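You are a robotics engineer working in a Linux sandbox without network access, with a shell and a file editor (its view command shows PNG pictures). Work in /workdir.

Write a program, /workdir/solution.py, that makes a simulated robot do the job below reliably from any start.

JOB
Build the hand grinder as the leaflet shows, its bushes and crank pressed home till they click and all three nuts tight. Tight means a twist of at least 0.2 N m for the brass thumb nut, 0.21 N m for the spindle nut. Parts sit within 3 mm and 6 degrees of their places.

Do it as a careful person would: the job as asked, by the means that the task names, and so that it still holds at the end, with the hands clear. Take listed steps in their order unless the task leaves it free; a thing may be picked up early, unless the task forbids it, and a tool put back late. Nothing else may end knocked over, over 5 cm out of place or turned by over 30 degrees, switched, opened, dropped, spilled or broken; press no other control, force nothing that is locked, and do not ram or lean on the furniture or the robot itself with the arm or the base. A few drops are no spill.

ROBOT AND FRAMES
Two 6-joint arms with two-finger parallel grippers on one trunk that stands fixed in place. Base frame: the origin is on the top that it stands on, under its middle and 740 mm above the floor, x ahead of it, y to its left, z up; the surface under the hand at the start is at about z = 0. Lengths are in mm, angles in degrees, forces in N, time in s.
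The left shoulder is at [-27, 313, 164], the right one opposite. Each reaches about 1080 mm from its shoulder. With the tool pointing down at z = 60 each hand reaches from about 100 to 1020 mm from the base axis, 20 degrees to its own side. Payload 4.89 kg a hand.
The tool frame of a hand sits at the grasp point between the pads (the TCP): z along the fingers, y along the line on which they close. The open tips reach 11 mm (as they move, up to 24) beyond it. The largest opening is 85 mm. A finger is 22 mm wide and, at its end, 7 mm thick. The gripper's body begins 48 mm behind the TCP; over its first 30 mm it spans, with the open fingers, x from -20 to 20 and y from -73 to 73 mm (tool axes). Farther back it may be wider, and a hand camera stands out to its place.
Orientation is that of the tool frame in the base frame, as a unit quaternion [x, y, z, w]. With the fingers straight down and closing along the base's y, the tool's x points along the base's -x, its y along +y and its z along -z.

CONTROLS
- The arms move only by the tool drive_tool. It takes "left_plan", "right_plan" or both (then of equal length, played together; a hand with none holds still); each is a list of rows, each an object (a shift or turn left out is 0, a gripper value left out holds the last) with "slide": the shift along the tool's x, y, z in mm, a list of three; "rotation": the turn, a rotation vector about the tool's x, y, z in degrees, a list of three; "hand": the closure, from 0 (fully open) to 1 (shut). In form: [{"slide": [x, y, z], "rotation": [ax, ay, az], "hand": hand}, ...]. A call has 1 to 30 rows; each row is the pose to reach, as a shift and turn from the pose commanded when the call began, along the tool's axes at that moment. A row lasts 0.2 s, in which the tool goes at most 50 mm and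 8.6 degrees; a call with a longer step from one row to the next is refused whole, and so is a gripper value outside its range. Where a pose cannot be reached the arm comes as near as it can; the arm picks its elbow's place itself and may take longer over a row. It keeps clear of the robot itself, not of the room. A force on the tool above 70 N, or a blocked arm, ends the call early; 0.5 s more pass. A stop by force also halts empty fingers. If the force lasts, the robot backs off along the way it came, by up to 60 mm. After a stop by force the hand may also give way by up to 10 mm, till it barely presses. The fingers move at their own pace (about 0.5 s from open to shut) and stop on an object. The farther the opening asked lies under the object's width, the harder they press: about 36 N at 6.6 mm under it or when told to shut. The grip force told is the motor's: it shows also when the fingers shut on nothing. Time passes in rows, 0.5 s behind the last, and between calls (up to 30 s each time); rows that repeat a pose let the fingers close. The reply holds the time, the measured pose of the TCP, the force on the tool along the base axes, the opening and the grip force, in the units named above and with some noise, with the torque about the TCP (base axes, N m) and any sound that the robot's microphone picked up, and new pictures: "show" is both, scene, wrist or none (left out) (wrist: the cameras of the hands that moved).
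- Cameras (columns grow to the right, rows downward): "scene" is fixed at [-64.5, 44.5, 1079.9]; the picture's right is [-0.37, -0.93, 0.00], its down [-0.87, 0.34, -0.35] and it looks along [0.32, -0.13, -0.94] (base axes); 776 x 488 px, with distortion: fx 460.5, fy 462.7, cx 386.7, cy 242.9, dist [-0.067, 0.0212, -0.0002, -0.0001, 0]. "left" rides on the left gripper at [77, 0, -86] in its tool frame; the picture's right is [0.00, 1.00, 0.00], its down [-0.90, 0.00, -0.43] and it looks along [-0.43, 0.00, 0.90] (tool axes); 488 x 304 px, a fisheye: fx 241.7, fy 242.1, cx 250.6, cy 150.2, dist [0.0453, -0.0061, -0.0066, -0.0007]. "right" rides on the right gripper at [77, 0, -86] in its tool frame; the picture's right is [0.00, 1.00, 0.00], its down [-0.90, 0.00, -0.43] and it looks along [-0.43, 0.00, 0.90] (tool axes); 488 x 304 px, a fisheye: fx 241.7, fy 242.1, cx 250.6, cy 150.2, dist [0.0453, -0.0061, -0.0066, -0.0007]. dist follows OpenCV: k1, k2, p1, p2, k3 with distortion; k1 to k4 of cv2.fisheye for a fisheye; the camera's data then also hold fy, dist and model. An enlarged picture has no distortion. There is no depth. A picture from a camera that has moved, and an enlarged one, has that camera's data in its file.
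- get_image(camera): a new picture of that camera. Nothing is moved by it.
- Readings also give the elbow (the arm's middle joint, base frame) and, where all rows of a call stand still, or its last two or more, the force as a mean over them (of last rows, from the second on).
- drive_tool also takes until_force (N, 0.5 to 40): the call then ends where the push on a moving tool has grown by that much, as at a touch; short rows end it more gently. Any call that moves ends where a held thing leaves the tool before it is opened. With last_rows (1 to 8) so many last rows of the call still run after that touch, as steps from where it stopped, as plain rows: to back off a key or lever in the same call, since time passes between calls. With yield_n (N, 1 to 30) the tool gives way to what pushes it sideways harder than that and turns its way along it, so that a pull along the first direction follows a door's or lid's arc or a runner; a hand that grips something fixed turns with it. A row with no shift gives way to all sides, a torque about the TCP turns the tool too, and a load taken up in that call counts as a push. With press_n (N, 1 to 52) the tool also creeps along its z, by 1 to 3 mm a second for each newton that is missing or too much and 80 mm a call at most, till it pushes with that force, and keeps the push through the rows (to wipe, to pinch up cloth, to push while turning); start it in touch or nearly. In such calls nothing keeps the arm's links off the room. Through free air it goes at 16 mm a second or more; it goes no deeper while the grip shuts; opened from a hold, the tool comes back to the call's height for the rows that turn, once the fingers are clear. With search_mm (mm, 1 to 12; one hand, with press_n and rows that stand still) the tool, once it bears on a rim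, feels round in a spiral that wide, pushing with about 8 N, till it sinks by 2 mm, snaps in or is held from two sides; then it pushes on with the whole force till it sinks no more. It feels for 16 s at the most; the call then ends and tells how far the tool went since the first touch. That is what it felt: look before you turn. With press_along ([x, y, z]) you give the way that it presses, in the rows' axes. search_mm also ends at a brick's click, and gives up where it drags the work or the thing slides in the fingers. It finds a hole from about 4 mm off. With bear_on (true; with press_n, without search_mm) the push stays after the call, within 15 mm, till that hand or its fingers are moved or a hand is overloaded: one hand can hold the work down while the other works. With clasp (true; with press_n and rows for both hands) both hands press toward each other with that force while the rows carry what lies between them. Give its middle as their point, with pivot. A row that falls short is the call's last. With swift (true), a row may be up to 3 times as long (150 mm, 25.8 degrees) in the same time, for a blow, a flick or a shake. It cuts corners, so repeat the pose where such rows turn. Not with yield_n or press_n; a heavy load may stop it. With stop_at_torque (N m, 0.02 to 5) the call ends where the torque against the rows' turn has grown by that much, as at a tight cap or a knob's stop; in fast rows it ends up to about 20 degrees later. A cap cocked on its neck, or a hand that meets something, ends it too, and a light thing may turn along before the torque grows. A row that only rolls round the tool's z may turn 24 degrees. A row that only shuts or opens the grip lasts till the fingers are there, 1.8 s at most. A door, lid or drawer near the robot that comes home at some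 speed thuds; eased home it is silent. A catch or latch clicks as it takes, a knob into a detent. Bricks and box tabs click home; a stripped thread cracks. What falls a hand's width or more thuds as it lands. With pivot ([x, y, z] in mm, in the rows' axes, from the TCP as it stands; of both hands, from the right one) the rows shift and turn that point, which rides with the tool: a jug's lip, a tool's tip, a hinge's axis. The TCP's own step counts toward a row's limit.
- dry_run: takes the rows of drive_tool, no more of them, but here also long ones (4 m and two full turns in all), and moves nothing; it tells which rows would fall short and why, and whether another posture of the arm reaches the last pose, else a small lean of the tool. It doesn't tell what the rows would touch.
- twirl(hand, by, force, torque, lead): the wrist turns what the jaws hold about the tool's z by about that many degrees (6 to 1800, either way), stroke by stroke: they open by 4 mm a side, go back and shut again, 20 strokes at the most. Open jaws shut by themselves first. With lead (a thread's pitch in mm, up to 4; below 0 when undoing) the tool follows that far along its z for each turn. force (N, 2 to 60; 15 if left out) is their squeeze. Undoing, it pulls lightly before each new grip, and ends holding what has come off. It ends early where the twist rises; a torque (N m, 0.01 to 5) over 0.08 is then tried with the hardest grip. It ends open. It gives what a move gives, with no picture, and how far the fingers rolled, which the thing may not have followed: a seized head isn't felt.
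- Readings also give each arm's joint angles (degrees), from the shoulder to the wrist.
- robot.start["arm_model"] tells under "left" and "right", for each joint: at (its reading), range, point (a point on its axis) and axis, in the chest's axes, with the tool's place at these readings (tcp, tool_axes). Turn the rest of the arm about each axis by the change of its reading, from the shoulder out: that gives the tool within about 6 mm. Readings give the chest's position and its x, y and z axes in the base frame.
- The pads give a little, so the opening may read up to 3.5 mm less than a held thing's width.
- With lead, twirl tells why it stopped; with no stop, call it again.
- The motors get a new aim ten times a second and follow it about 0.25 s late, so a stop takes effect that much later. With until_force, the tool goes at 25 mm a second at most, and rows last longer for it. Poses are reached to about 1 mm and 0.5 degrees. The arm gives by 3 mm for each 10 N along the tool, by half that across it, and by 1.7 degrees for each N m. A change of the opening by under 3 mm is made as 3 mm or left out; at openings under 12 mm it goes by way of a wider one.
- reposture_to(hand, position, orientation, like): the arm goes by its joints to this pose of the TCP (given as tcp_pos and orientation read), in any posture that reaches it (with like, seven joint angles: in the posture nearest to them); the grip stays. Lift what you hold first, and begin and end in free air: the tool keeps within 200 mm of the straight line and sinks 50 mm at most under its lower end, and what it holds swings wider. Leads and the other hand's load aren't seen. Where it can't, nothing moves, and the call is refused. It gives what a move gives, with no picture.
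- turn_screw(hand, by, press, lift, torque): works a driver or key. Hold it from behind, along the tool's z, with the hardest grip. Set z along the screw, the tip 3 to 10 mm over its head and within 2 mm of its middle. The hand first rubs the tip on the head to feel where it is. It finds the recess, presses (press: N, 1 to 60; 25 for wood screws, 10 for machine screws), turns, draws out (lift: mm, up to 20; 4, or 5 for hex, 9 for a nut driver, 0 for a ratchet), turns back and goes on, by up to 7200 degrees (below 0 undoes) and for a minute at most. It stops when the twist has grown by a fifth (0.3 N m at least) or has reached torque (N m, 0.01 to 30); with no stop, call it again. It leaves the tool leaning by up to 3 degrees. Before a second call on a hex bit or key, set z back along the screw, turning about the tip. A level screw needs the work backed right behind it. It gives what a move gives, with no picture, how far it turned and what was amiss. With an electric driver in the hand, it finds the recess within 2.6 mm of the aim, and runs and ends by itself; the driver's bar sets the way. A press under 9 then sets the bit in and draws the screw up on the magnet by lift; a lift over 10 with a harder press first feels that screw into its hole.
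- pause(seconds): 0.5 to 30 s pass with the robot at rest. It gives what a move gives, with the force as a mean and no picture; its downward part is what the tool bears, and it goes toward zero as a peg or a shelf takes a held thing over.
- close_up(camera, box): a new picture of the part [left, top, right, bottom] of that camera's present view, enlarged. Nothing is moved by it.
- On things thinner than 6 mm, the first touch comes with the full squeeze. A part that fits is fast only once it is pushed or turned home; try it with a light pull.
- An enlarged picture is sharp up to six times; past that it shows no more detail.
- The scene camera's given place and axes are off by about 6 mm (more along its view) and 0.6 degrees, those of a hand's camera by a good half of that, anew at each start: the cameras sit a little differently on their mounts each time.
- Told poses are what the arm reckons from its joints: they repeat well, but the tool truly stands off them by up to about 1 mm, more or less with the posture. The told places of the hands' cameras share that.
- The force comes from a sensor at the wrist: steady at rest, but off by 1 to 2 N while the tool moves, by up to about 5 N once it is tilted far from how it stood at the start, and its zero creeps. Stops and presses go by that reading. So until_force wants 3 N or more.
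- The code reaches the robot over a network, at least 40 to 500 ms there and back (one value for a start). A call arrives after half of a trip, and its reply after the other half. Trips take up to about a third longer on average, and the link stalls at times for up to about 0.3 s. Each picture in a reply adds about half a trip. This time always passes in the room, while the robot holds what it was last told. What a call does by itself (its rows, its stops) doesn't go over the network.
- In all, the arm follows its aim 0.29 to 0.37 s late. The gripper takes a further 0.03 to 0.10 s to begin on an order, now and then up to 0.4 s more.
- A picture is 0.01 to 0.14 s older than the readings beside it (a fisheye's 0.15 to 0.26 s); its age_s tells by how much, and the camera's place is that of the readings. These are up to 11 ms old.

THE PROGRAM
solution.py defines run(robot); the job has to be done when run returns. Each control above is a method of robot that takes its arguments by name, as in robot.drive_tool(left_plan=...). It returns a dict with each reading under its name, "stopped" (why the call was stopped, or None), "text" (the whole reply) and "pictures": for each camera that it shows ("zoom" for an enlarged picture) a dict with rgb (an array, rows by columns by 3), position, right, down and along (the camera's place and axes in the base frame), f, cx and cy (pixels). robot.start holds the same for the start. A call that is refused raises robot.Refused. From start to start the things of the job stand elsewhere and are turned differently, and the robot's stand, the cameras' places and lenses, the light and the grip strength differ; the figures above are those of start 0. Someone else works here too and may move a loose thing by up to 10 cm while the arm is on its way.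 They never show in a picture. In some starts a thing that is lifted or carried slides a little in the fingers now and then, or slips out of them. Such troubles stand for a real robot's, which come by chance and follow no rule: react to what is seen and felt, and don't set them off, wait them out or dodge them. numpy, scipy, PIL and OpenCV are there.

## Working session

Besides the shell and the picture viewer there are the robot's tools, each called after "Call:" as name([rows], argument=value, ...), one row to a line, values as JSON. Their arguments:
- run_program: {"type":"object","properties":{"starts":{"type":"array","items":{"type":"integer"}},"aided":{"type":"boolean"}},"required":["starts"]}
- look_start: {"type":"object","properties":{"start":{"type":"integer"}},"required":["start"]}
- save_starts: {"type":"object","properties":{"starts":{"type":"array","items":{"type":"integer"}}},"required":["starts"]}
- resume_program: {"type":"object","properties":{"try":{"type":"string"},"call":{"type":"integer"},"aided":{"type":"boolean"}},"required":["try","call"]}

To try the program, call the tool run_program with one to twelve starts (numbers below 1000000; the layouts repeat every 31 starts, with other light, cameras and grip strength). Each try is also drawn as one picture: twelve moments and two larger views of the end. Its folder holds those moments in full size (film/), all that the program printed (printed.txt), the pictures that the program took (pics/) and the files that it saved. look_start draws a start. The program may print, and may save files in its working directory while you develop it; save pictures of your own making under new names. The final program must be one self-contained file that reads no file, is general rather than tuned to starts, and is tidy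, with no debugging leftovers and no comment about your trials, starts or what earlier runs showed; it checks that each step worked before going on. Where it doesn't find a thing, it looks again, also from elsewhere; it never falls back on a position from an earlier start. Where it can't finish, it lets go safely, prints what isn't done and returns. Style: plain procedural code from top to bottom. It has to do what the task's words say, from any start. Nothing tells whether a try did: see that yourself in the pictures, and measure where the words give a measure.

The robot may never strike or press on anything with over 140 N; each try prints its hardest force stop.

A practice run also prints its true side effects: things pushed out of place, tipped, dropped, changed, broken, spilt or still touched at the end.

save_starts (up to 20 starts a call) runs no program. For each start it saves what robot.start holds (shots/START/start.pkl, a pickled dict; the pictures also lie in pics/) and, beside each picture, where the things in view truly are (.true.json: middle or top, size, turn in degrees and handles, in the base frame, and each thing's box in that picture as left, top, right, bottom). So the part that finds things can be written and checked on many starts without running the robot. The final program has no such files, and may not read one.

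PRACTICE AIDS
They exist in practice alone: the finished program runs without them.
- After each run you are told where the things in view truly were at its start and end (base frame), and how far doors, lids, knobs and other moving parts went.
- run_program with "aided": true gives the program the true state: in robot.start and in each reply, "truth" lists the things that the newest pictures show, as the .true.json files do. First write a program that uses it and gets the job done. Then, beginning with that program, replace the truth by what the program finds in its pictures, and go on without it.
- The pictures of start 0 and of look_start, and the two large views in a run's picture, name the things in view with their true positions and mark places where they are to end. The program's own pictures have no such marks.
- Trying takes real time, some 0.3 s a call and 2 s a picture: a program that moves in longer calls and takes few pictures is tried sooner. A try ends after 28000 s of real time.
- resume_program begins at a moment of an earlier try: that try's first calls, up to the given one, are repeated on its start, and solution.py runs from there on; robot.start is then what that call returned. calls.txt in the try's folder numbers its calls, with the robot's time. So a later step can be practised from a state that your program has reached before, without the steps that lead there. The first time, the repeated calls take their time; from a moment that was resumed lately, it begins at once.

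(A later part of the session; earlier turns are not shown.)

```bash
cd /workdir && cat src/60_grasp.py src/90_run.py
```

```text
# ------------------------------------------------------------------ planning grips
# A hold is a stretch of a part that the pads may close on, at a place along the part's x. Its floor is
# how low the fingers may come, and its turns are those that the hand may have about it.

ANY = tuple(range(0, 360, 15))


def hold(floor, low, high, width, cost=0.0, x=0.0, turns=(0,)):
    return {"floor": floor, "low": low, "high": high, "width": width, "cost": cost, "x": x, "turns": turns}


HOLDS = {
    "bush": [hold(14.8, 14.4, 22, 22.6), hold(1.2, 0, 7, 15.2, 30)],
    "pinion": [hold(63, 62, 110, 8), hold(31, 29.5, 49.6, 20, 5)],
    "double gear": [hold(50, 49.6, 66.5, 14), hold(29, 28, 42, 30, 40)],
    "drive gear": [hold(51, 49.6, 77, 14)],
    "pillar": [hold(30, 0, 56, 18), hold(18, 0, 56, 18, 5)],
    "bridge": [hold(1.2, 0, 9.8, 32, turns=(0, 180))],
    "flange": [hold(1.2, 0.5, 7.5, 34)],
    "thumb nut": [hold(4, 3.4, 14, 26.6)],
    "stone": [hold(4, 0.5, 15.6, 56)],
    "tool rest": [hold(72, 75.2, 83.8, 40, turns=(90, 270)), hold(72, 75.2, 83.8, 24, 10, turns=(0, 180)),
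                  hold(50, 0, 75, 9, 20, turns=(0, 180)), hold(50, 0, 75, 14, 20, turns=(90, 270))],
    "crank": [hold(6, 0, 20.8, 22, turns=(0, 180)), hold(34, 32, 50, 18, 20, 40, ANY)],
    "spindle nut": [hold(3.5, 3.4, 15, 30.6)],
}
REVERSIBLE = ("pillar", "flange", "stone", "bridge")
PITCHES = (0, 12, 25, 38, 50, 62, 76, 90, 104, 118, 130, 142, 155, 168, 180)


def top_of(name):
    return max(prism["high"] for prism in SHAPES[name])


def upside_down(name):
    return frame((0, 0, top_of(name)), (180, 0, 0))


def grip_pose(floor, width, pitch, beyond=11.0):
    """The tool's pose on an upright axis, with the finger tips down to the floor and so far beyond the axis."""
    side = np.sign(pitch) * (11 * np.cos(np.radians(pitch)) - beyond)
    return (pointing_down((side, 0, floor + 11 * abs(np.sin(np.radians(pitch)))), 0, pitch)
            @ frame((0, 0, -tip_reach(width))))


def backed(tool, far):
    return tool @ frame((0, 0, -far))


@lru_cache(maxsize=None)
def grips(name, pitch):
    """The ways to hold a part with the tool at this angle to its axis: cost, pose, width and way of approach."""
    found, alone = [], [new_thing(name, np.eye(4))]
    for grip, beyond in product(HOLDS[name], (11,) if pitch % 180 == 0 else (17, 14, 11, 7.5, 5)):
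        width, pose = grip["width"], grip_pose(grip["floor"], grip["width"], pitch, beyond)
        if abs(pitch) > 90:
            floor = top_of(name) - grip["high"] + 1.2
            pose = upside_down(name) @ grip_pose(floor, width, np.sign(pitch) * 180 - pitch, beyond)
        axis = np.arange(grip["low"], grip["high"], 0.5)[:, None] * UP
        on_pad = [apply(inverse(pose), axis + (error, 0, 0)) - (0, 0, tip_reach(width) - 18.5) for error in (-1.5, 1.5)]
        touch = min(np.all(np.abs(points) < (10.5, 1, 18), axis=1).sum() / 2 for points in on_pad)
        for turn in grip["turns"] if touch >= 3 else ():
            tool, back = frame((grip["x"], 0, 0), (0, 0, turn)) @ pose, 0
            room = room_at(hand_points(tool, width + 2), 0, alone)
            while 0.4 < room < 20:
                back += 8
                room = room_at(hand_points(backed(tool, back), width + 12), 0, alone)
            found += [(grip["cost"] + 80 / touch, tool, width, back)] * bool(room >= 20)
    return sorted(found, key=lambda grip: grip[0])


def stance_cost(hand, tool, gap, things, other=None):
    """How bad a pose is for the hand; infinite where it has no room."""
    points = hand_points(tool, gap)
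    room = room_at(points, 0, things) if points[:, 2].min() > 0.5 else 0
    free = arm_room(hand, tool, other) if room > 0.3 else -1
    return np.inf if free < 0 else 150 / (room + 2) + 150 / (free + 8) + abs(posture(hand, tool)[5]) / 40


def ranked(hand, tools, gap, things, back, rise, other=None):
    """Costs and numbers of the poses that the hand can come to along its z and from above, the best first."""
    for cost, k in sorted((stance_cost(hand, tool, gap, things, other), k) for k, tool in enumerate(tools)):
        ways = [backed(tools[k], back / 2), backed(tools[k], back), raised(tools[k], rise / 2), raised(tools[k], rise)]
        if cost < np.inf and all(stance_cost(hand, tool, gap, things, other) < np.inf for tool in ways):
            yield cost, k


def tilt_of(pose):
    return float(np.degrees(np.arccos(np.clip(pose[2, 2], -1, 1))))


def untried(hand, tool, spoilt):
    return not any(hand == used and max(apart(tool, tried)) < 20 for used, tried in spoilt)


def plan_move(part, seats, rise, spoilt, fall=0.0):
    """The best hand and grip, of those not spoilt, to bring a part to one of the seats, or None.

    The part comes to the seat from rise above it, and may be let go with fall still to go.
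    """
    name, things, best = part["name"], standing(part), {"cost": np.inf}
    spots = [part["pose"][:3, 3], seats[0][:3, 3]]
    others = {hand: parking(OTHER[hand], spots)[0] for hand in SIDE}
    poses = [part["pose"]]
    if name in REVERSIBLE:
        poses = [pose for pose in (part["pose"], part["pose"] @ upside_down(name)) if pose[2, 2] > -0.2]
    options = []
    for pose, hand, pitch in product(poses, SIDE, sorted({*PITCHES, *np.negative(PITCHES[1:-1])})):
        leans = np.abs(abs(pitch) - np.array([tilt_of(pose), tilt_of(seats[0])]))
        cost = (leans / 2 + leans ** 2 / 100).sum() + size(spots[0] - foot(hand)) / 60
        cost += 40 * (not is_calibrated(hand)) + 20 * sum(hand == used for used, _ in spoilt)
        if leans.max() < 91 and max(size(spot - foot(hand)) for spot in spots) < 1100:
            options.append((cost, pose, hand, pitch))
    for bound, pose, hand, pitch in sorted(options, key=lambda option: option[0]):
        for cost, grip, width, back in grips(name, pitch):
            if bound + cost + 12 > best["cost"]:
                break
            turns = heading(pose[2, :2]) + np.array(ANY) if name in ROUND else (0,)
            tools = [tool for tool in (pose @ frame(turn=(0, 0, turn)) @ grip for turn in turns)
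                     if abs(tool[2, 1]) < 0.2 and tool[2, 2] < 0.1 and untried(hand, tool, spoilt)]
            for taking, k in islice(ranked(hand, tools, width + 12, things, back, 50, others[hand]), 1):
                ends = [raised(seat, fall) @ grip for seat in seats]
                cost += bound + taking + next(ranked(hand, ends, width + 7, things, back, rise, others[hand]), [np.inf])[0]
                if cost < best["cost"]:
                    held = inverse(pose) @ tools[k]
                    best = {"cost": cost, "hand": hand, "pose": pose, "grip": held, "width": width, "gap": width + 12,
                            "back": back, "lift": 24 * UP, "seats": [seat @ grip @ inverse(held) for seat in seats]}
    return best if best["cost"] < np.inf else None


def free_places(part, rest):
    """Poses for a part that rests this way, on free spots of the bench near the bed and between the arms."""
    middle, things = named("bed")[0]["pose"][:3, 3], standing(part)
    radius = np.hypot(*apply(rest, part_skin(part["name"]))[:, :2].T).max()
    spots = [spot * (1, 1, 0) for spot in bench_points(middle, 420, 30)
             if spot[0] > 120 and min(size(spot - foot(hand)) for hand in SIDE) > 270]

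    def cost(spot):
        room = room_at(spot[None] + np.array([[5], [60]]) * UP, radius + 15, things)
        return np.inf if room < 0 else size(spot - middle) / 2 + max(size(spot - foot(hand)) for hand in SIDE) / 3 - 4 * room

    chosen = []
    for value, spot in sorted(((cost(spot), spot) for spot in spots), key=lambda pair: pair[0]):
        if value < np.inf and len(chosen) < 4 and all(size(spot - other) > 100 for other in chosen):
            chosen.append(spot)
    return [frame(spot, (0, 0, yaw)) @ rest for spot in chosen for yaw in range(0, 360, 30)]


def pinches(part):
    """All the ways to pinch a part as it lies, from above, as tool poses by their widths."""
    pose, found = part["pose"], {}
    points = apply(pose, skin(part["shape"], 2))
    across = [axis for axis in (*pose[:3, :3].T, np.cross(pose[:3, 2], UP)) if abs(axis[2]) < 0.3 * size(axis)]
    yaws = {round(heading(axis) + side) % 360 for axis in across for side in (-90, 90)}
    yaws = ANY if part["name"] in ROUND and abs(pose[2, 2]) > 0.96 else yaws
    spots = [(*prism["at"], z) for prism in solids(part["shape"])
             for z in np.linspace(prism["low"], prism["high"], 3 + 2 * int((prism["high"] - prism["low"]) / 16))[1:-1]]
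    for spot, yaw, pitch, short in product(spots, yaws, (0, 25, -25, 45, -45, 62, -62), (15, 20)):
        tool = pointing_down(apply(pose, spot), yaw, pitch) @ frame((0, 0, -short))
        tool = raised(tool, max(points[:, 2].min() + 1.2 - lowest(tool, 20), 0))
        x, y, z = apply(inverse(tool), points).T
        inner, outer = (y[(np.abs(x) < 11 + rim) & (np.abs(z - 5) < 18.5 + rim)] for rim in (-2, 1.5))
        if len(inner) and np.abs(outer).max() < min(inner.max(), -inner.min(), 33) + 1.5:
            found.setdefault(round(np.ptp(inner) + 1.5), []).append(tool)
    return found


def plan_drag(part, spoilt):
    """A plan that takes a part wherever the fingers get at it, and puts it down as it lies on a free spot."""
    middle, points, best = bulk(part)[0], apply(part["pose"], part_skin(part["name"])), {"cost": np.inf}
    places = free_places(part, grounded(part["name"], frame(-middle) @ part["pose"]))
    for (width, tools), hand in product(pinches(part).items(), SIDE) if places else ():
        other = parking(OTHER[hand], [middle, places[0][:3, 3]])[0]
        tools = [tool for tool in tools if untried(hand, tool, spoilt)]
        for cost, k in islice(ranked(hand, tools, width + 5, standing(), 50, 0, other), 12):
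            grip, lift = inverse(part["pose"]) @ tools[k], -50 * tools[k][:3, 2]
            cost += size(tools[k][:2, 3] - middle[:2]) / 2 + size(middle - foot(hand)) / 60
            cost -= 10 * min(0, *(room_at(points + share * lift, 0, standing(part)) for share in (0.2, 0.4, 0.7)))
            if cost < best["cost"] and any(ranked(hand, places @ grip, width + 7, standing(part), 50, 30, other)):
                best = {"cost": cost, "hand": hand, "pose": part["pose"], "grip": grip, "width": width, "gap": width + 5,
                        "back": 50, "lift": lift, "seats": places}
    return best if best["cost"] < np.inf else None


def plan_relay(part, spoilt):
    """A plan that brings a part to a better place on the bench, and as near to upright as can be."""
    name = part["name"]
    for tilt, spin in RESTS[name]:
        places = tilt < tilt_of(part["pose"]) + 15 and free_places(part, resting(name, tilt, spin))
        plan = places and plan_move(part, places, 30, spoilt, 7 * (0 < tilt < 180))
        if plan:
            return plan
    return plan_drag(part, spoilt)


def clear_hands(robot):
    """Puts down what a hand still holds and parks both arms."""
    for hand, arm in ARMS.items():
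        try:
            if arm["load"]:
                part = arm["load"][0]
                if not set_down(robot, hand, 40, free_places(part, resting(part["name"], 0, 0))):
                    sink(robot, hand, raised(arm["aim"], -lowest(arm["aim"], arm["gap"], arm["load"])), 4)
                    let_go(robot, hand, arm["gap"] + 12, 40)
            elif arm["grip"] > 10 and arm["gap"] > 3:
                let_go(robot, hand, arm["gap"] + 12, 70)
        except Slipped:
            arm["load"] = None
    for hand in SIDE:
        make_way(robot, hand, [bed["pose"][:3, 3] for bed in named("bed")] or [np.array([300.0, 0, 0])])


def run(robot):
    wake(robot)
    TO_DO[:] = STEPS
    try:
        survey(robot, look_at_feet(robot))
        if shift_bed(robot) | clear_shoulders(robot):
            survey(robot)
        while TO_DO:
            clear_shoulders(robot)
            mount(robot, *TO_DO[0])
            TO_DO.pop(0)
    except (Trouble, robot.Refused) as trouble:
        print(f"Stopped: {trouble}. Not done: {', '.join(name for name, _ in TO_DO)}.")
    clear_hands(robot)
```

```bash
cd /workdir && cat src/70_steps.py
```

```text
# ------------------------------------------------------------------ the steps of the leaflet
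# A seat tells how deep a part goes in, how much of that is left to press or screw, how far the part
# is turned to and fro to ease it in, and the turns that it may have on the bed.

SEATS = {
    "bush": (14, 13, 0, ANY), "pinion": (17, 0, 6, ANY), "double gear": (17, 0, 8, ANY), "drive gear": (17, 0, 8, ANY),
    "pillar": (83, 0, 6, ANY), "bridge": (61, 0, 0.3, (0, 180)), "thumb nut": (17, 7.5, 0, ANY),
    "flange": (49, 0, 6, ANY), "stone": (41, 0, 6, ANY), "tool rest": (47, 0, 1, (0, 180)),
    "crank": (15, 13, 0, (180,)), "spindle nut": (17, 7.5, 0, ANY),
}
STEPS = [
    ("bush", (46, 0, 15)), ("bush", (0, 0, 15)), ("bush", (-46, 0, 15)), ("pinion", (46, 0, 20.2)),
    ("double gear", (0, 0, 20.2)), ("pillar", (92, 0, 14.4)), ("pillar", (-92, 0, 14.4)),
    ("drive gear", (-46, 0, 20.2)), ("bridge", (0, 0, 70.6)), ("thumb nut", (92, 0, 80.8)),
    ("thumb nut", (-92, 0, 80.8)), ("flange", (46, 0, 83)), ("stone", (46, 0, 91)), ("flange", (46, 0, 107.3)),
    ("spindle nut", (46, 0, 115.3)), ("tool rest", (46, -44, 14.6)), ("crank", (-46, 0, 98)),
]
TO_DO = []
TIGHT = 0.4  # N m
LEAD, STROKE = 1.25, 30.0


def take(robot, part, plan):
    """Grips a part as planned, if it is still there; tells whether the hand holds it."""
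    hand, width = plan["hand"], plan["width"]
    arm, part["pose"] = ARMS[hand], plan["pose"]
    make_way(robot, hand, [part["pose"][:3, 3], plan["seats"][0][:3, 3]])
    if not is_calibrated(hand):
        calibrate(robot, hand, part)
    set_gap(robot, hand, plan["gap"])
    if not travel(robot, hand, backed(part["pose"] @ plan["grip"], plan["back"])):
        return False
    middle, radius = bulk(part)
    give = (1.5, 1.5, 0.1, 0.01, 0.01, 0.01 if part["name"] in ROUND else 1.5)
    if measure([look(robot, hand, middle, radius + 10)], part, 3, give) < 0.45:
        part["pose"] = plan["pose"]
        return False
    goal = part["pose"] @ plan["grip"]
    go_straight(robot, hand, backed(goal, plan["back"] - 12))
    if not go_straight(robot, hand, goal, 5, until_force=8) or apart(arm["tool"], goal)[0] < 1.5:
        set_gap(robot, hand, 0, 4)
        if -5 < arm["gap"] - width < 2.5:
            arm["load"] = part, inverse(arm["tool"]) @ part["pose"]
            return True
    let_go(robot, hand, plan["gap"], plan["back"])
    return False


def let_go(robot, hand, gap, back):
    arm = ARMS[hand]
    arm["load"] = None
    set_gap(robot, hand, gap)
    go_straight(robot, hand, backed(arm["aim"], back), 15)


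def refit_load(robot, hand, side_views=()):
    """Sees how the part sits in the fingers, in which it may have slid; tells whether that is clear."""
    arm = ARMS[hand]
    part, axes = arm["load"][0], arm["tool"][:3, :3]
    middle, radius = bulk(part)
    views, shape, others, fits = [*side_views, look(robot, hand, middle, radius + 15)], part["shape"], neighbours(part), []
    for reach, turn in ((0, 0), (24, 0), (24, -10), (24, 10), (24, -22), (24, 22), (24, -36), (24, 36)):
        pose = arm["tool"] @ frame((0, 0, 15), (0, turn, 0)) @ frame((0, 0, -15)) @ arm["load"][1]
        give = (3, 0.6, 3, 0.3, 8, 1) if reach else (1, 0.6, 0.4, 0.3, 1, 1)
        part["pose"] = slide_to_edges(views[0], shape, pose, axes.T[[0, 2]], reach, others) if reach else pose
        for _ in range(2):
            read_teeth(views, part, others)
            part["pose"] = fit(views, shape, part["pose"], np.array(give), axes, others)
        agreed = np.mean([support(view, shape, part["pose"], others) for view in views])
        fits.append((agreed - 0.025 * bool(reach) - abs(turn) / 500, part["pose"]))
        if len(fits) > 1 and max(agreed for agreed, _ in fits) > 0.75:
            break
    agreed, part["pose"] = max(fits, key=lambda fitted: fitted[0])
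    read_teeth(views, part, others)
    arm["load"] = part, inverse(arm["tool"]) @ part["pose"]
    return agreed > 0.35


def locate_bed(robot, hand, spot):
    """Measures the bed anew from where the hand is; gives the view, or None if the bed isn't there."""
    bed, other = named("bed")[0], ARMS[OTHER[hand]]
    view, before = look(robot, hand, spot, 110), bed["pose"]
    view["blockers"] += [(hand_shape(other["gap"]) + WRIST_SHAPE, other["tool"])] * bool(other["load"])
    for reach in (0, 14):
        bed["pose"] = raised(before, -before[2, 3])
        if measure([view], bed, reach, (2, 2, 0.3, 0.01, 0.01, 1.5)) > 0.45:
            return view
    bed["pose"] = before
    return None


def look_from_side(robot, hand):
    """A view of a hand's load from the other hand, set right by the bed in it; in a list that may be empty."""
    arm, bed = ARMS[hand], named("bed")[0]
    part, known_pose = arm["load"][0], bed["pose"]
    middle, points = bulk(part)[0], apply(arm["load"][1], part_skin(part["name"])[::3])

    def worth(tool):
        eye = (inverse(arm["tool"]) @ tool @ CAMERA_MOUNT)[:3, 3]
        shown = ~hidden(hand_shape(arm["gap"]) + WRIST_SHAPE, points, eye)
        return shown.mean() ** 2 * size(np.cross(eye, CAMERA_MOUNT[:3, 3])) / size(eye) ** 1.5

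    tools = [viewpoint(middle, far, yaw, slant, 14) for far, yaw, slant in product((240, 320), range(0, 360, 20), (65, 45))]
    view = (go_to_one(robot, OTHER[hand], sorted(tools, key=worth, reverse=True))
            and locate_bed(robot, OTHER[hand], middle * (1, 1, 0.7)))
    make_way(robot, hand, [middle])
    if not view:
        return []
    view["pose"], bed["pose"] = known_pose @ inverse(bed["pose"]) @ view["pose"], known_pose
    return [view]


def seek_bed(robot):
    """Finds the bed again after it has been moved."""
    bed = named("bed")[0]
    views = watch(robot, bench_points(bed["pose"][:3, 3], 200, 40), 380, least=3)
    found = find_bed(views)
    if not found:
        raise Trouble("the bed isn't found")
    bed["pose"] = found["pose"]
    measure(views, bed, 6, (4, 4, 0.1, 0.01, 0.01, 4))


def bring(robot, hand, seats, back, rise):
    """Carries the load to above one of the seats; gives that seat's number, or None."""
    arm = ARMS[hand]
    tools = [seat @ inverse(arm["load"][1]) for seat in seats]
    for _, k in islice(ranked(hand, tools, arm["gap"] + 8, standing(), back, rise), 5):
        if travel(robot, hand, raised(tools[k], rise)):
            return k
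    return None


def sink(robot, hand, goal, force):
    """Lowers the load toward the goal till it bears on something; gives how much of the way is left."""
    arm = ARMS[hand]
    go_straight(robot, hand, raised(goal, min(arm["aim"][2, 3] - goal[2, 3], 12)), 4.5, until_force=force) \
        or go_straight(robot, hand, raised(goal, -2.5), 3, until_force=force)
    return arm["tool"][2, 3] - goal[2, 3]


def set_down(robot, hand, back, places):
    """Puts the load down on the first of these places that can be reached, and lets go of it."""
    arm = ARMS[hand]

    def feasible(place):
        return raised(place, max(4 - lowest(place @ inverse(arm["load"][1]), arm["gap"]), 0))

    k = bring(robot, hand, [feasible(place) for place in places], back, 30)
    if k is None:
        return False
    refit_load(robot, hand)
    goal = feasible(places[k]) @ inverse(arm["load"][1])
    go_straight(robot, hand, raised(goal, 12), 15)
    sink(robot, hand, goal, 4)
    let_go(robot, hand, arm["gap"] + 12, back)
    return True


def insert(robot, hand, place, back):
    """Lowers the load into its place on the bed and eases it in; gives the seat, or None if it isn't in."""
    arm, bed = ARMS[hand], named("bed")[0]
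    part = arm["load"][0]
    depth, rest, wiggle, turns = SEATS[part["name"]]
    depth = min(depth, 131 - place[2])
    seats = [frame(place, (0, 0, turn)) for turn in turns]
    for attempt in range(4):
        k = bring(robot, hand, [bed["pose"] @ seat for seat in seats], back, depth + 12)
        if k is None:
            return None
        if not locate_bed(robot, hand, apply(bed["pose"], place)):
            seek_bed(robot)
            continue
        held = arm["load"][1]
        if attempt or tilt_of(arm["tool"]) < 150 or not refit_load(robot, hand) or max(apart(held, arm["load"][1])) > 5:
            arm["load"], part["pose"] = (part, held), arm["tool"] @ held
            if not refit_load(robot, hand, look_from_side(robot, hand)):
                continue
        goal = bed["pose"] @ seats[k] @ inverse(arm["load"][1])
        if arm_room(hand, goal) < 0 or hand_points(goal, arm["gap"])[:, 2].min() < 1:
            continue
        go_straight(robot, hand, raised(goal, max(depth + 4, arm["aim"][2, 3] - goal[2, 3] - 8)), 15)
        left = sink(robot, hand, goal, 4 if "nut" in part["name"] else 8)
        if attempt and left > depth - 1:
            drive(robot, hand, [{}] * 3, press_n=8, search_mm=4, press_along=(-arm["aim"][2, :3]).tolist())
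            goal[:2, 3] = arm["aim"][:2, 3]
            left = sink(robot, hand, goal, 4)
        for push in (4, 6, 8, 10):
            if left < rest + 1.2 or left > depth - 1:
                break
            axis = apply(bed["pose"], place)
            poses = [frame(axis, (0, 0, wiggle * share * push / 4)) @ frame(-axis) @ arm["aim"]
                     for share in (0.35, 0.7, 0.35, 0, -0.35, -0.7, -0.35, 0, 0, 0)]
            drive(robot, hand, rows_to(hand, poses), press_n=push, press_along=(-arm["aim"][2, :3]).tolist())
            left = arm["tool"][2, 3] - goal[2, 3]
        threadless = "nut" in part["name"] and left < 2
        if left < min(rest + 2, depth - 1) and not threadless:
            return seats[k]
        go_straight(robot, hand, raised(goal, depth + 12), 8)
        if threadless:
            arm["load"] = part, arm["load"][1] @ upside_down(part["name"])
            part["pose"] = arm["tool"] @ arm["load"][1]
            return None
    return None


def height_over(robot, hand, part, seat):
    """How far above its seat a part stands, as the hand's camera sees it; infinite if it isn't there."""
    bed, before = named("bed")[0], part["pose"]
    view = locate_bed(robot, hand, apply(bed["pose"] @ seat, top_of(part["name"]) / 2 * UP))
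    if view:
        place, fits = bed["pose"] @ seat, []
        for rise in (1, 8, 15):
            part["pose"] = slide_to_edges(view, part["shape"], raised(place, rise), [UP, 0 * UP], 4, neighbours(part))
            give = (0.3, 0.3, 2, 0.5, 0.5, 0.01 if part["name"] in ROUND else 3)
            fits.append((measure([view], part, 0, give), part["pose"]))
        agreed, part["pose"] = max(fits, key=lambda fitted: fitted[0])
        if agreed > 0.45:
            return part["pose"][2, 3] - place[2, 3]
    part["pose"] = before
    return np.inf


def sits(robot, hand, part, seat, limit):
    """Whether a part stands no higher than this above its seat; in doubt it is looked at from other sides."""
    for turn in (70, 140, None):
        if height_over(robot, hand, part, seat) < limit:
            return True
        spot = apply(named("bed")[0]["pose"] @ seat, top_of(part["name"]) / 2 * UP)
        yaw = heading(-ARMS[hand]["aim"][:2, 0])
        if turn is None or not go_to_one(robot, hand, [
                viewpoint(spot, far, yaw + side * more, slant, 14)
                for slant, far, more, side in product((40, 25), (200, 260), (turn, 105), (1, -1))]):
            return False


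def stand_over(robot, tools, gap, things, back):
    """Brings a hand, opened so far, to behind the best of these poses; gives the hand and the pose."""
    spots = [tools[0][:3, 3]]
    options = [(cost + effort(hand, tools[k]) / 2, hand, tools[k]) for hand in SIDE if is_calibrated(hand)
               for cost, k in islice(ranked(hand, tools, gap, things, back, back, parking(OTHER[hand], spots)[0]), 8)]
    for _, hand, tool in sorted(options, key=lambda option: option[0])[:8]:
        make_way(robot, hand, spots)
        set_gap(robot, hand, gap)
        if travel(robot, hand, backed(tool, back)):
            return hand, tool
    raise Trouble("no hand gets to its place")


def press_home(robot, part, seat):
    """Presses a bush or the crank into its seat with the shut fingers; tells whether it clicked home."""
    for force in (35, 45):
        place = named("bed")[0]["pose"] @ seat
        tools = [pointing_down(place[:3, 3] + (22 + tip_reach(0)) * UP, yaw) for yaw in ANY]
        hand, tool = stand_over(robot, tools, 0, standing(part), max(part["pose"][2, 3] - place[2, 3], 0) + 8)
        reply = drive(robot, hand, [{}] * 12, press_n=force)
        high = ARMS[hand]["tool"][2, 3] - tool[2, 3]
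        go_straight(robot, hand, raised(tool, 40))
        if abs(high) < (2.5 if "heard" in reply["text"] else 0.9 if force > 40 else 0):
            return True
    return False


def twirl_down(robot, hand, lowest_tool):
    """Turns the nut between the fingers till it is tight or sinks no more; tells whether it is tight."""
    arm = ARMS[hand]
    for _ in range(5):
        before = arm["tool"][2, 3]
        turn = float(np.clip((before - lowest_tool) * 360 / LEAD, 180, 1800))
        told = take_readings(robot.twirl(hand=hand, by=turn, force=15, torque=TIGHT, lead=LEAD))["text"]
        arm["aim"] = arm["tool"]
        if "stopped" in told or before - arm["tool"][2, 3] < 0.3 or arm["tool"][2, 3] < lowest_tool:
            break
    slipped_at = re.search(r"at about ([\d.]+) N m", told)
    return "rose to the torque" in told or bool(slipped_at) and float(slipped_at[1]) > 0.7 * TIGHT


def between_arms(hand, tool, other):
    """The least distance between the links of an arm and the links and the hand of the other."""
    mine, others = links(hand, posture(hand, tool)), links(OTHER[hand], posture(OTHER[hand], other))
    others = np.vstack([others, np.c_[hand_points(other, 60)[::12], np.zeros(len(hand_skin(60)[::12]))]])
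    return (cdist(mine[:, :3], others[:, :3]) - mine[:, 3:] - others[:, 3]).min()


def stone_holds(nut, gap, step):
    """Ways for a hand to turn the nut while the other grips the stone from the side: hand and both poses."""
    stone, things, options = named("bed")[0]["pose"] @ frame(dict(STEPS)["stone"]), standing(), []
    strokes = [frame(turn=(0, 0, turn)) for turn in np.linspace(0, STROKE, 4)]
    for hand in filter(is_calibrated, SIDE):
        holder, away, holds = OTHER[hand], parking(OTHER[hand], [stone[:3, 3]])[0], []
        tools = [tool for tool in (nut @ frame(turn=(0, 0, yaw)) for yaw in ANY)
                 if min(arm_room(hand, pose, away) for pose in (tool, tool @ strokes[-1], backed(tool, 130))) > 0]
        for yaw, pitch in product(range(0, 360, step), (-76, -69, -62, -55, 76, 90)) if tools else ():
            side = stone @ frame(turn=(0, 0, yaw)) @ grip_pose(6, 56, pitch, 7.5)
            free = min(arm_room(holder, backed(side, far), backed(nut, 200)) for far in (0, 70))
            room = min(room_at(hand_points(backed(side, far), 68), 0, things) for far in (0, 20, 40, 70)) if free > 0 else 0
            holds += [(150 / (room + 1) + 150 / (free + 8), side)] if room > 1.5 else []
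        for cost, side in sorted(holds, key=lambda option: option[0])[:20]:
            pairs = []
            for tool in tools:
                free = min(between_arms(hand, tool, side), between_arms(holder, side, tool), AMPLE + 10) - 10
                if free > 0 and min(arm_room(holder, backed(side, 70), backed(tool, 130)),
                                    arm_room(hand, backed(tool, 130), backed(side, 70))) > 0:
                    swept = [new_thing("hand", tool @ stroke, hand_shape(gap) + WRIST_SHAPE) for stroke in strokes]
                    room = room_at(hand_points(side, 62), 0, swept)
                    pairs += [(cost + 150 / room + 150 / (free + 8), hand, tool, side)] if room > 3 else []
            options += sorted(pairs, key=lambda option: option[0])[:1]
    return [option[1:] for option in sorted(options, key=lambda option: option[0])]


def hold_stone(robot, hand, tool, side):
    """Brings a hand to above the nut and lets the other grip the stone; tells whether it holds it."""
    holder = OTHER[hand]
    make_way(robot, hand, [tool[:3, 3]])
    set_gap(robot, holder, 68)
    if not (travel(robot, hand, backed(tool, 130)) and travel(robot, holder, backed(side, 70))
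            and reachable(robot, holder, line(ARMS[holder]["aim"], side, 10))):
        return False
    go_straight(robot, holder, backed(side, 50))
    if not go_straight(robot, holder, side, 5, until_force=8):
        set_gap(robot, holder, 0, 4)
        if abs(ARMS[holder]["gap"] - 55) < 4 and reachable(robot, hand, line(ARMS[hand]["aim"], tool, 10)):
            return True
    let_go(robot, holder, 68, 70)
    return False


def wrench(robot, hand, tool, gap, lowest_tool):
    """Turns the nut in short strokes and feels the twist at the end of each; tells whether it is tight."""
    arm, turns, firm = ARMS[hand], np.linspace(0, STROKE, 7)[1:].tolist(), 0
    if go_straight(robot, hand, tool, 5, until_force=8):
        return False
    for _ in range(12 + int(max(tool[2, 3] - lowest_tool, 0) * 360 / STROKE / LEAD)):
        idle = arm["twist"]
        set_gap(robot, hand, 0, 4)
        drive(robot, hand, [{"rotation": [0, 0, turn]} for turn in turns + [STROKE] * 3])
        twist = arm["twist"] - idle
        set_gap(robot, hand, gap, 3)
        firm += twist > 0.7 * TIGHT
        if twist > TIGHT or firm > 1:
            return True
        down = STROKE * LEAD / 360 * bool(arm["tool"][2, 3] > lowest_tool)
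        drive(robot, hand, [{"rotation": [0, 0, -turn], "slide": [0, 0, down]} for turn in turns + [STROKE] * 2])
    return False


def tighten_held(robot, part, seat, grip, gap):
    """Tightens the nut on the spindle, which turns along unless its stone is held; tells whether it is tight."""
    place = named("bed")[0]["pose"] @ seat
    nut = raised(place, max(part["pose"][2, 3] - place[2, 3], 0)) @ grip
    for hand, tool, side in (option for step in (10, 3) for option in stone_holds(nut, gap, step)[:5]):
        set_gap(robot, hand, gap)
        if hold_stone(robot, hand, tool, side):
            go_straight(robot, hand, backed(tool, 24), 15)
            tight = wrench(robot, hand, tool, gap, (place @ grip)[2, 3])
            go_straight(robot, hand, backed(tool, 130), 15)
            let_go(robot, OTHER[hand], 68, 70)
            make_way(robot, hand, [place[:3, 3]])
            if tight:
                return hand
    raise Trouble("the spindle nut can't be tightened")


def tighten(robot, part, seat):
    """Screws a nut down; tells whether it is tight in its place."""
    width, bed = HOLDS[part["name"]][0]["width"], named("bed")[0]
    grip, on_spindle = grip_pose(8, width, 0), part["name"] == "spindle nut"
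    for _ in range(4):
        place = raised(bed["pose"] @ seat, max(part["pose"][2, 3] - seat[2, 3], 0))
        tools = [place @ frame(turn=(0, 0, yaw)) @ grip for yaw in ANY]
        hand, tool = stand_over(robot, tools, width + 8, standing(part), 24)
        if height_over(robot, hand, part, seat) < np.inf:
            tool = frame(part["pose"][:3, 3] - place[:3, 3]) @ tool
        go_straight(robot, hand, tool, 5, until_force=8)
        tight = twirl_down(robot, hand, (seat @ grip)[2, 3] - (0.5 if on_spindle else 2))
        let_go(robot, hand, max(width + 8, ARMS[hand]["gap"]), 40)
        if on_spindle and sits(robot, hand, part, seat, 12):
            hand, tight = tighten_held(robot, part, seat, grip, width + 8), True
        if sits(robot, hand, part, seat, 2.5 if tight else 12) == tight:
            return tight
    return False


def build_in(part, seat):
    """Makes a part one with the bed."""
    bed = named("bed")[0]
    for prism in part["shape"]:
        ends = np.sort(apply(seat, [(*prism["at"], prism["low"]), (*prism["at"], prism["high"])])[:, 2])
        bed["shape"].append({**prism, "at": apply(seat, (*prism["at"], 0))[:2], "low": ends[0], "high": ends[1],
                             "phase": prism["phase"] + heading(seat[:2, 0])})
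    bed.pop("ball", None)
    forget(part)


def recover(robot, hand, seats, gap):
    """Looks for the part that has slipped out of a hand; gives its seat if it has fallen into that."""
    arm, bed = ARMS[hand], named("bed")[0]
    part, arm["load"] = arm["load"][0], None
    set_gap(robot, hand, gap)
    go_straight(robot, hand, backed(arm["aim"], 50), 15)
    for seat in sorted(seats, key=lambda seat: sum(apart(bed["pose"] @ seat, part["pose"])))[:1]:
        above = size((bed["pose"] @ seat - part["pose"])[:2, 3]) < 12
        if above and sits(robot, hand, part, seat, SEATS[part["name"]][1] + 2.8):
            return seat
    forget(part)
    go_straight(robot, hand, raised(arm["aim"], max(140 - lowest(arm["aim"], 0), 0)))
    set_gap(robot, hand, 85)
    for radius in (130, 320, 900):
        if any(found["name"] == part["name"] for found in restock(robot, bulk(part)[0], radius, [part["name"]])):
            break
    return None


def move_neighbour(robot, part):
    """Takes away the nearest of the loose parts that may keep the fingers from this one."""
    points = apply(part["pose"], part_skin(part["name"]))
    near = [(room_at(points, 25, [other]), other) for other in standing(part) if other["name"] in SEATS]
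    room, other = min(near, key=lambda pair: pair[0], default=(AMPLE, None))
    other = room < AMPLE and inspect(robot, other)
    if other:
        put_in(robot, other, None, [])


def put_in(robot, part, place, spoilt):
    """Takes a part to its place, if any, or else to a better spot on the bench; gives the seat that it is in."""
    name, bed = part["name"], named("bed")[0]
    depth, rest, _, turns = SEATS[name]
    seats = [frame(place, (0, 0, turn)) for turn in turns if place]
    direct = place and plan_move(part, [bed["pose"] @ seat for seat in seats], min(depth, 131 - place[2]) + 12, spoilt)
    plan = direct or plan_relay(part, spoilt)
    if plan is None:
        spoilt.clear()
        if place:
            move_neighbour(robot, part)
        restock(robot, bulk(part)[0], 130)
        return None
    hand, back = plan["hand"], plan["back"]
    spoilt.append((hand, plan["pose"] @ plan["grip"]))
    try:
        if not take(robot, part, plan):
            return None
        go_straight(robot, hand, frame(plan["lift"]) @ ARMS[hand]["aim"], 8)
        seat = insert(robot, hand, place, back) if direct else None
        if seat is not None:
            let_go(robot, hand, plan["width"] + 7, back + 10)
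            return seat if sits(robot, hand, part, seat, rest + 2.8) else None
        places = free_places(part, resting(name, 180 * (part["pose"][2, 2] < -0.5), 0)) if direct else plan["seats"]
        if not set_down(robot, hand, back, places) and not set_down(robot, hand, back, [plan["pose"]]):
            raise Trouble(f"the {name} can't be put down")
        return None
    except Slipped:
        spoilt.pop()
        return recover(robot, hand, seats, plan["width"] + 7)


def mount(robot, name, place):
    """Does one step: fetches a part, puts it in its place, makes it fast and checks it."""
    spoilt = []
    for _ in range(12):
        part = fetch(robot, name)
        seat = put_in(robot, part, place, spoilt)
        if seat is not None and (not SEATS[name][1] or (tighten if "nut" in name else press_home)(robot, part, seat)):
            build_in(part, seat)
            return
    raise Trouble(f"the {name} doesn't go into its place")


# ------------------------------------------------------------------ making room for the shoulders


def shoulder_room(points):
    """How far points keep from the rings that the housings of the shoulders sweep."""
    out = np.array([np.linalg.norm((points - foot(hand))[:, :2], axis=1) for hand in SIDE])
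    return np.hypot(out - HOUSING_ASIDE, points[:, 2] - SHOULDER).min() - HOUSING


def in_the_way():
    """The loose parts that keep an arm from swinging."""
    return [part for part in standing() if part["name"] in SEATS
            and shoulder_room(apply(part["pose"], part_skin(part["name"]))) < 0]


def clear_shoulders(robot):
    """Moves the loose parts that keep an arm from swinging to free spots; tells whether there were any."""
    spoilt, count = [], len(in_the_way())
    for attempt in range(3 * count):
        parts = in_the_way()
        part = parts and inspect(robot, parts[attempt % len(parts)])
        if any(part is other for other in in_the_way()):
            put_in(robot, part, None, spoilt)
    return count > 0


def shift_bed(robot):
    """Slides the bed a little by its socket if the grinder would keep an arm from swinging; tells whether it did."""
    bed = named("bed")[0]
    grinder = np.vstack([apply(raised(frame(place, (0, 0, SEATS[name][3][0])), SEATS[name][1]), part_skin(name)[::3])
                         for name, place in STEPS if place[2] > 70])

    def room(move):
        beside = room_at(apply(bed["pose"] @ move, part_skin("bed")[::3]), 0, standing(bed) + [MAST, FEET])
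        return min(shoulder_room(apply(bed["pose"] @ move, grinder)), beside - 3)

    if shoulder_room(apply(bed["pose"], grinder)) > 3:
        return False
    move = max((frame(shift, (0, 0, turn)) for shift in shift_grid(42, (0,), 7) for turn in (-20, 0, 20)),
               key=lambda move: room(move) - sum(apart(move, np.eye(4))) / 20)
    grips = [frame((46, -44, 0), (0, 0, turn)) @ grip_pose(38, 22, pitch) for turn in range(0, 360, 90) for pitch in (0, 25, -25)]
    hand, tool = stand_over(robot, [bed["pose"] @ grip for grip in grips], 36, standing(), 45)
    grip = inverse(bed["pose"]) @ tool
    if locate_bed(robot, hand, bed["pose"][:3, 3]):
        go_straight(robot, hand, backed(bed["pose"] @ grip, 32))
        if not go_straight(robot, hand, bed["pose"] @ grip, 5, until_force=8):
            set_gap(robot, hand, 0, 4)
            go_straight(robot, hand, raised(bed["pose"] @ move @ grip, 2), 4, until_force=38)
            moved = ARMS[hand]["tool"] @ inverse(grip)
            bed["pose"] = frame(moved[:3, 3] * (1, 1, 0), (0, 0, heading(moved[:2, 0])))
        let_go(robot, hand, 36, 45)
    return True
```

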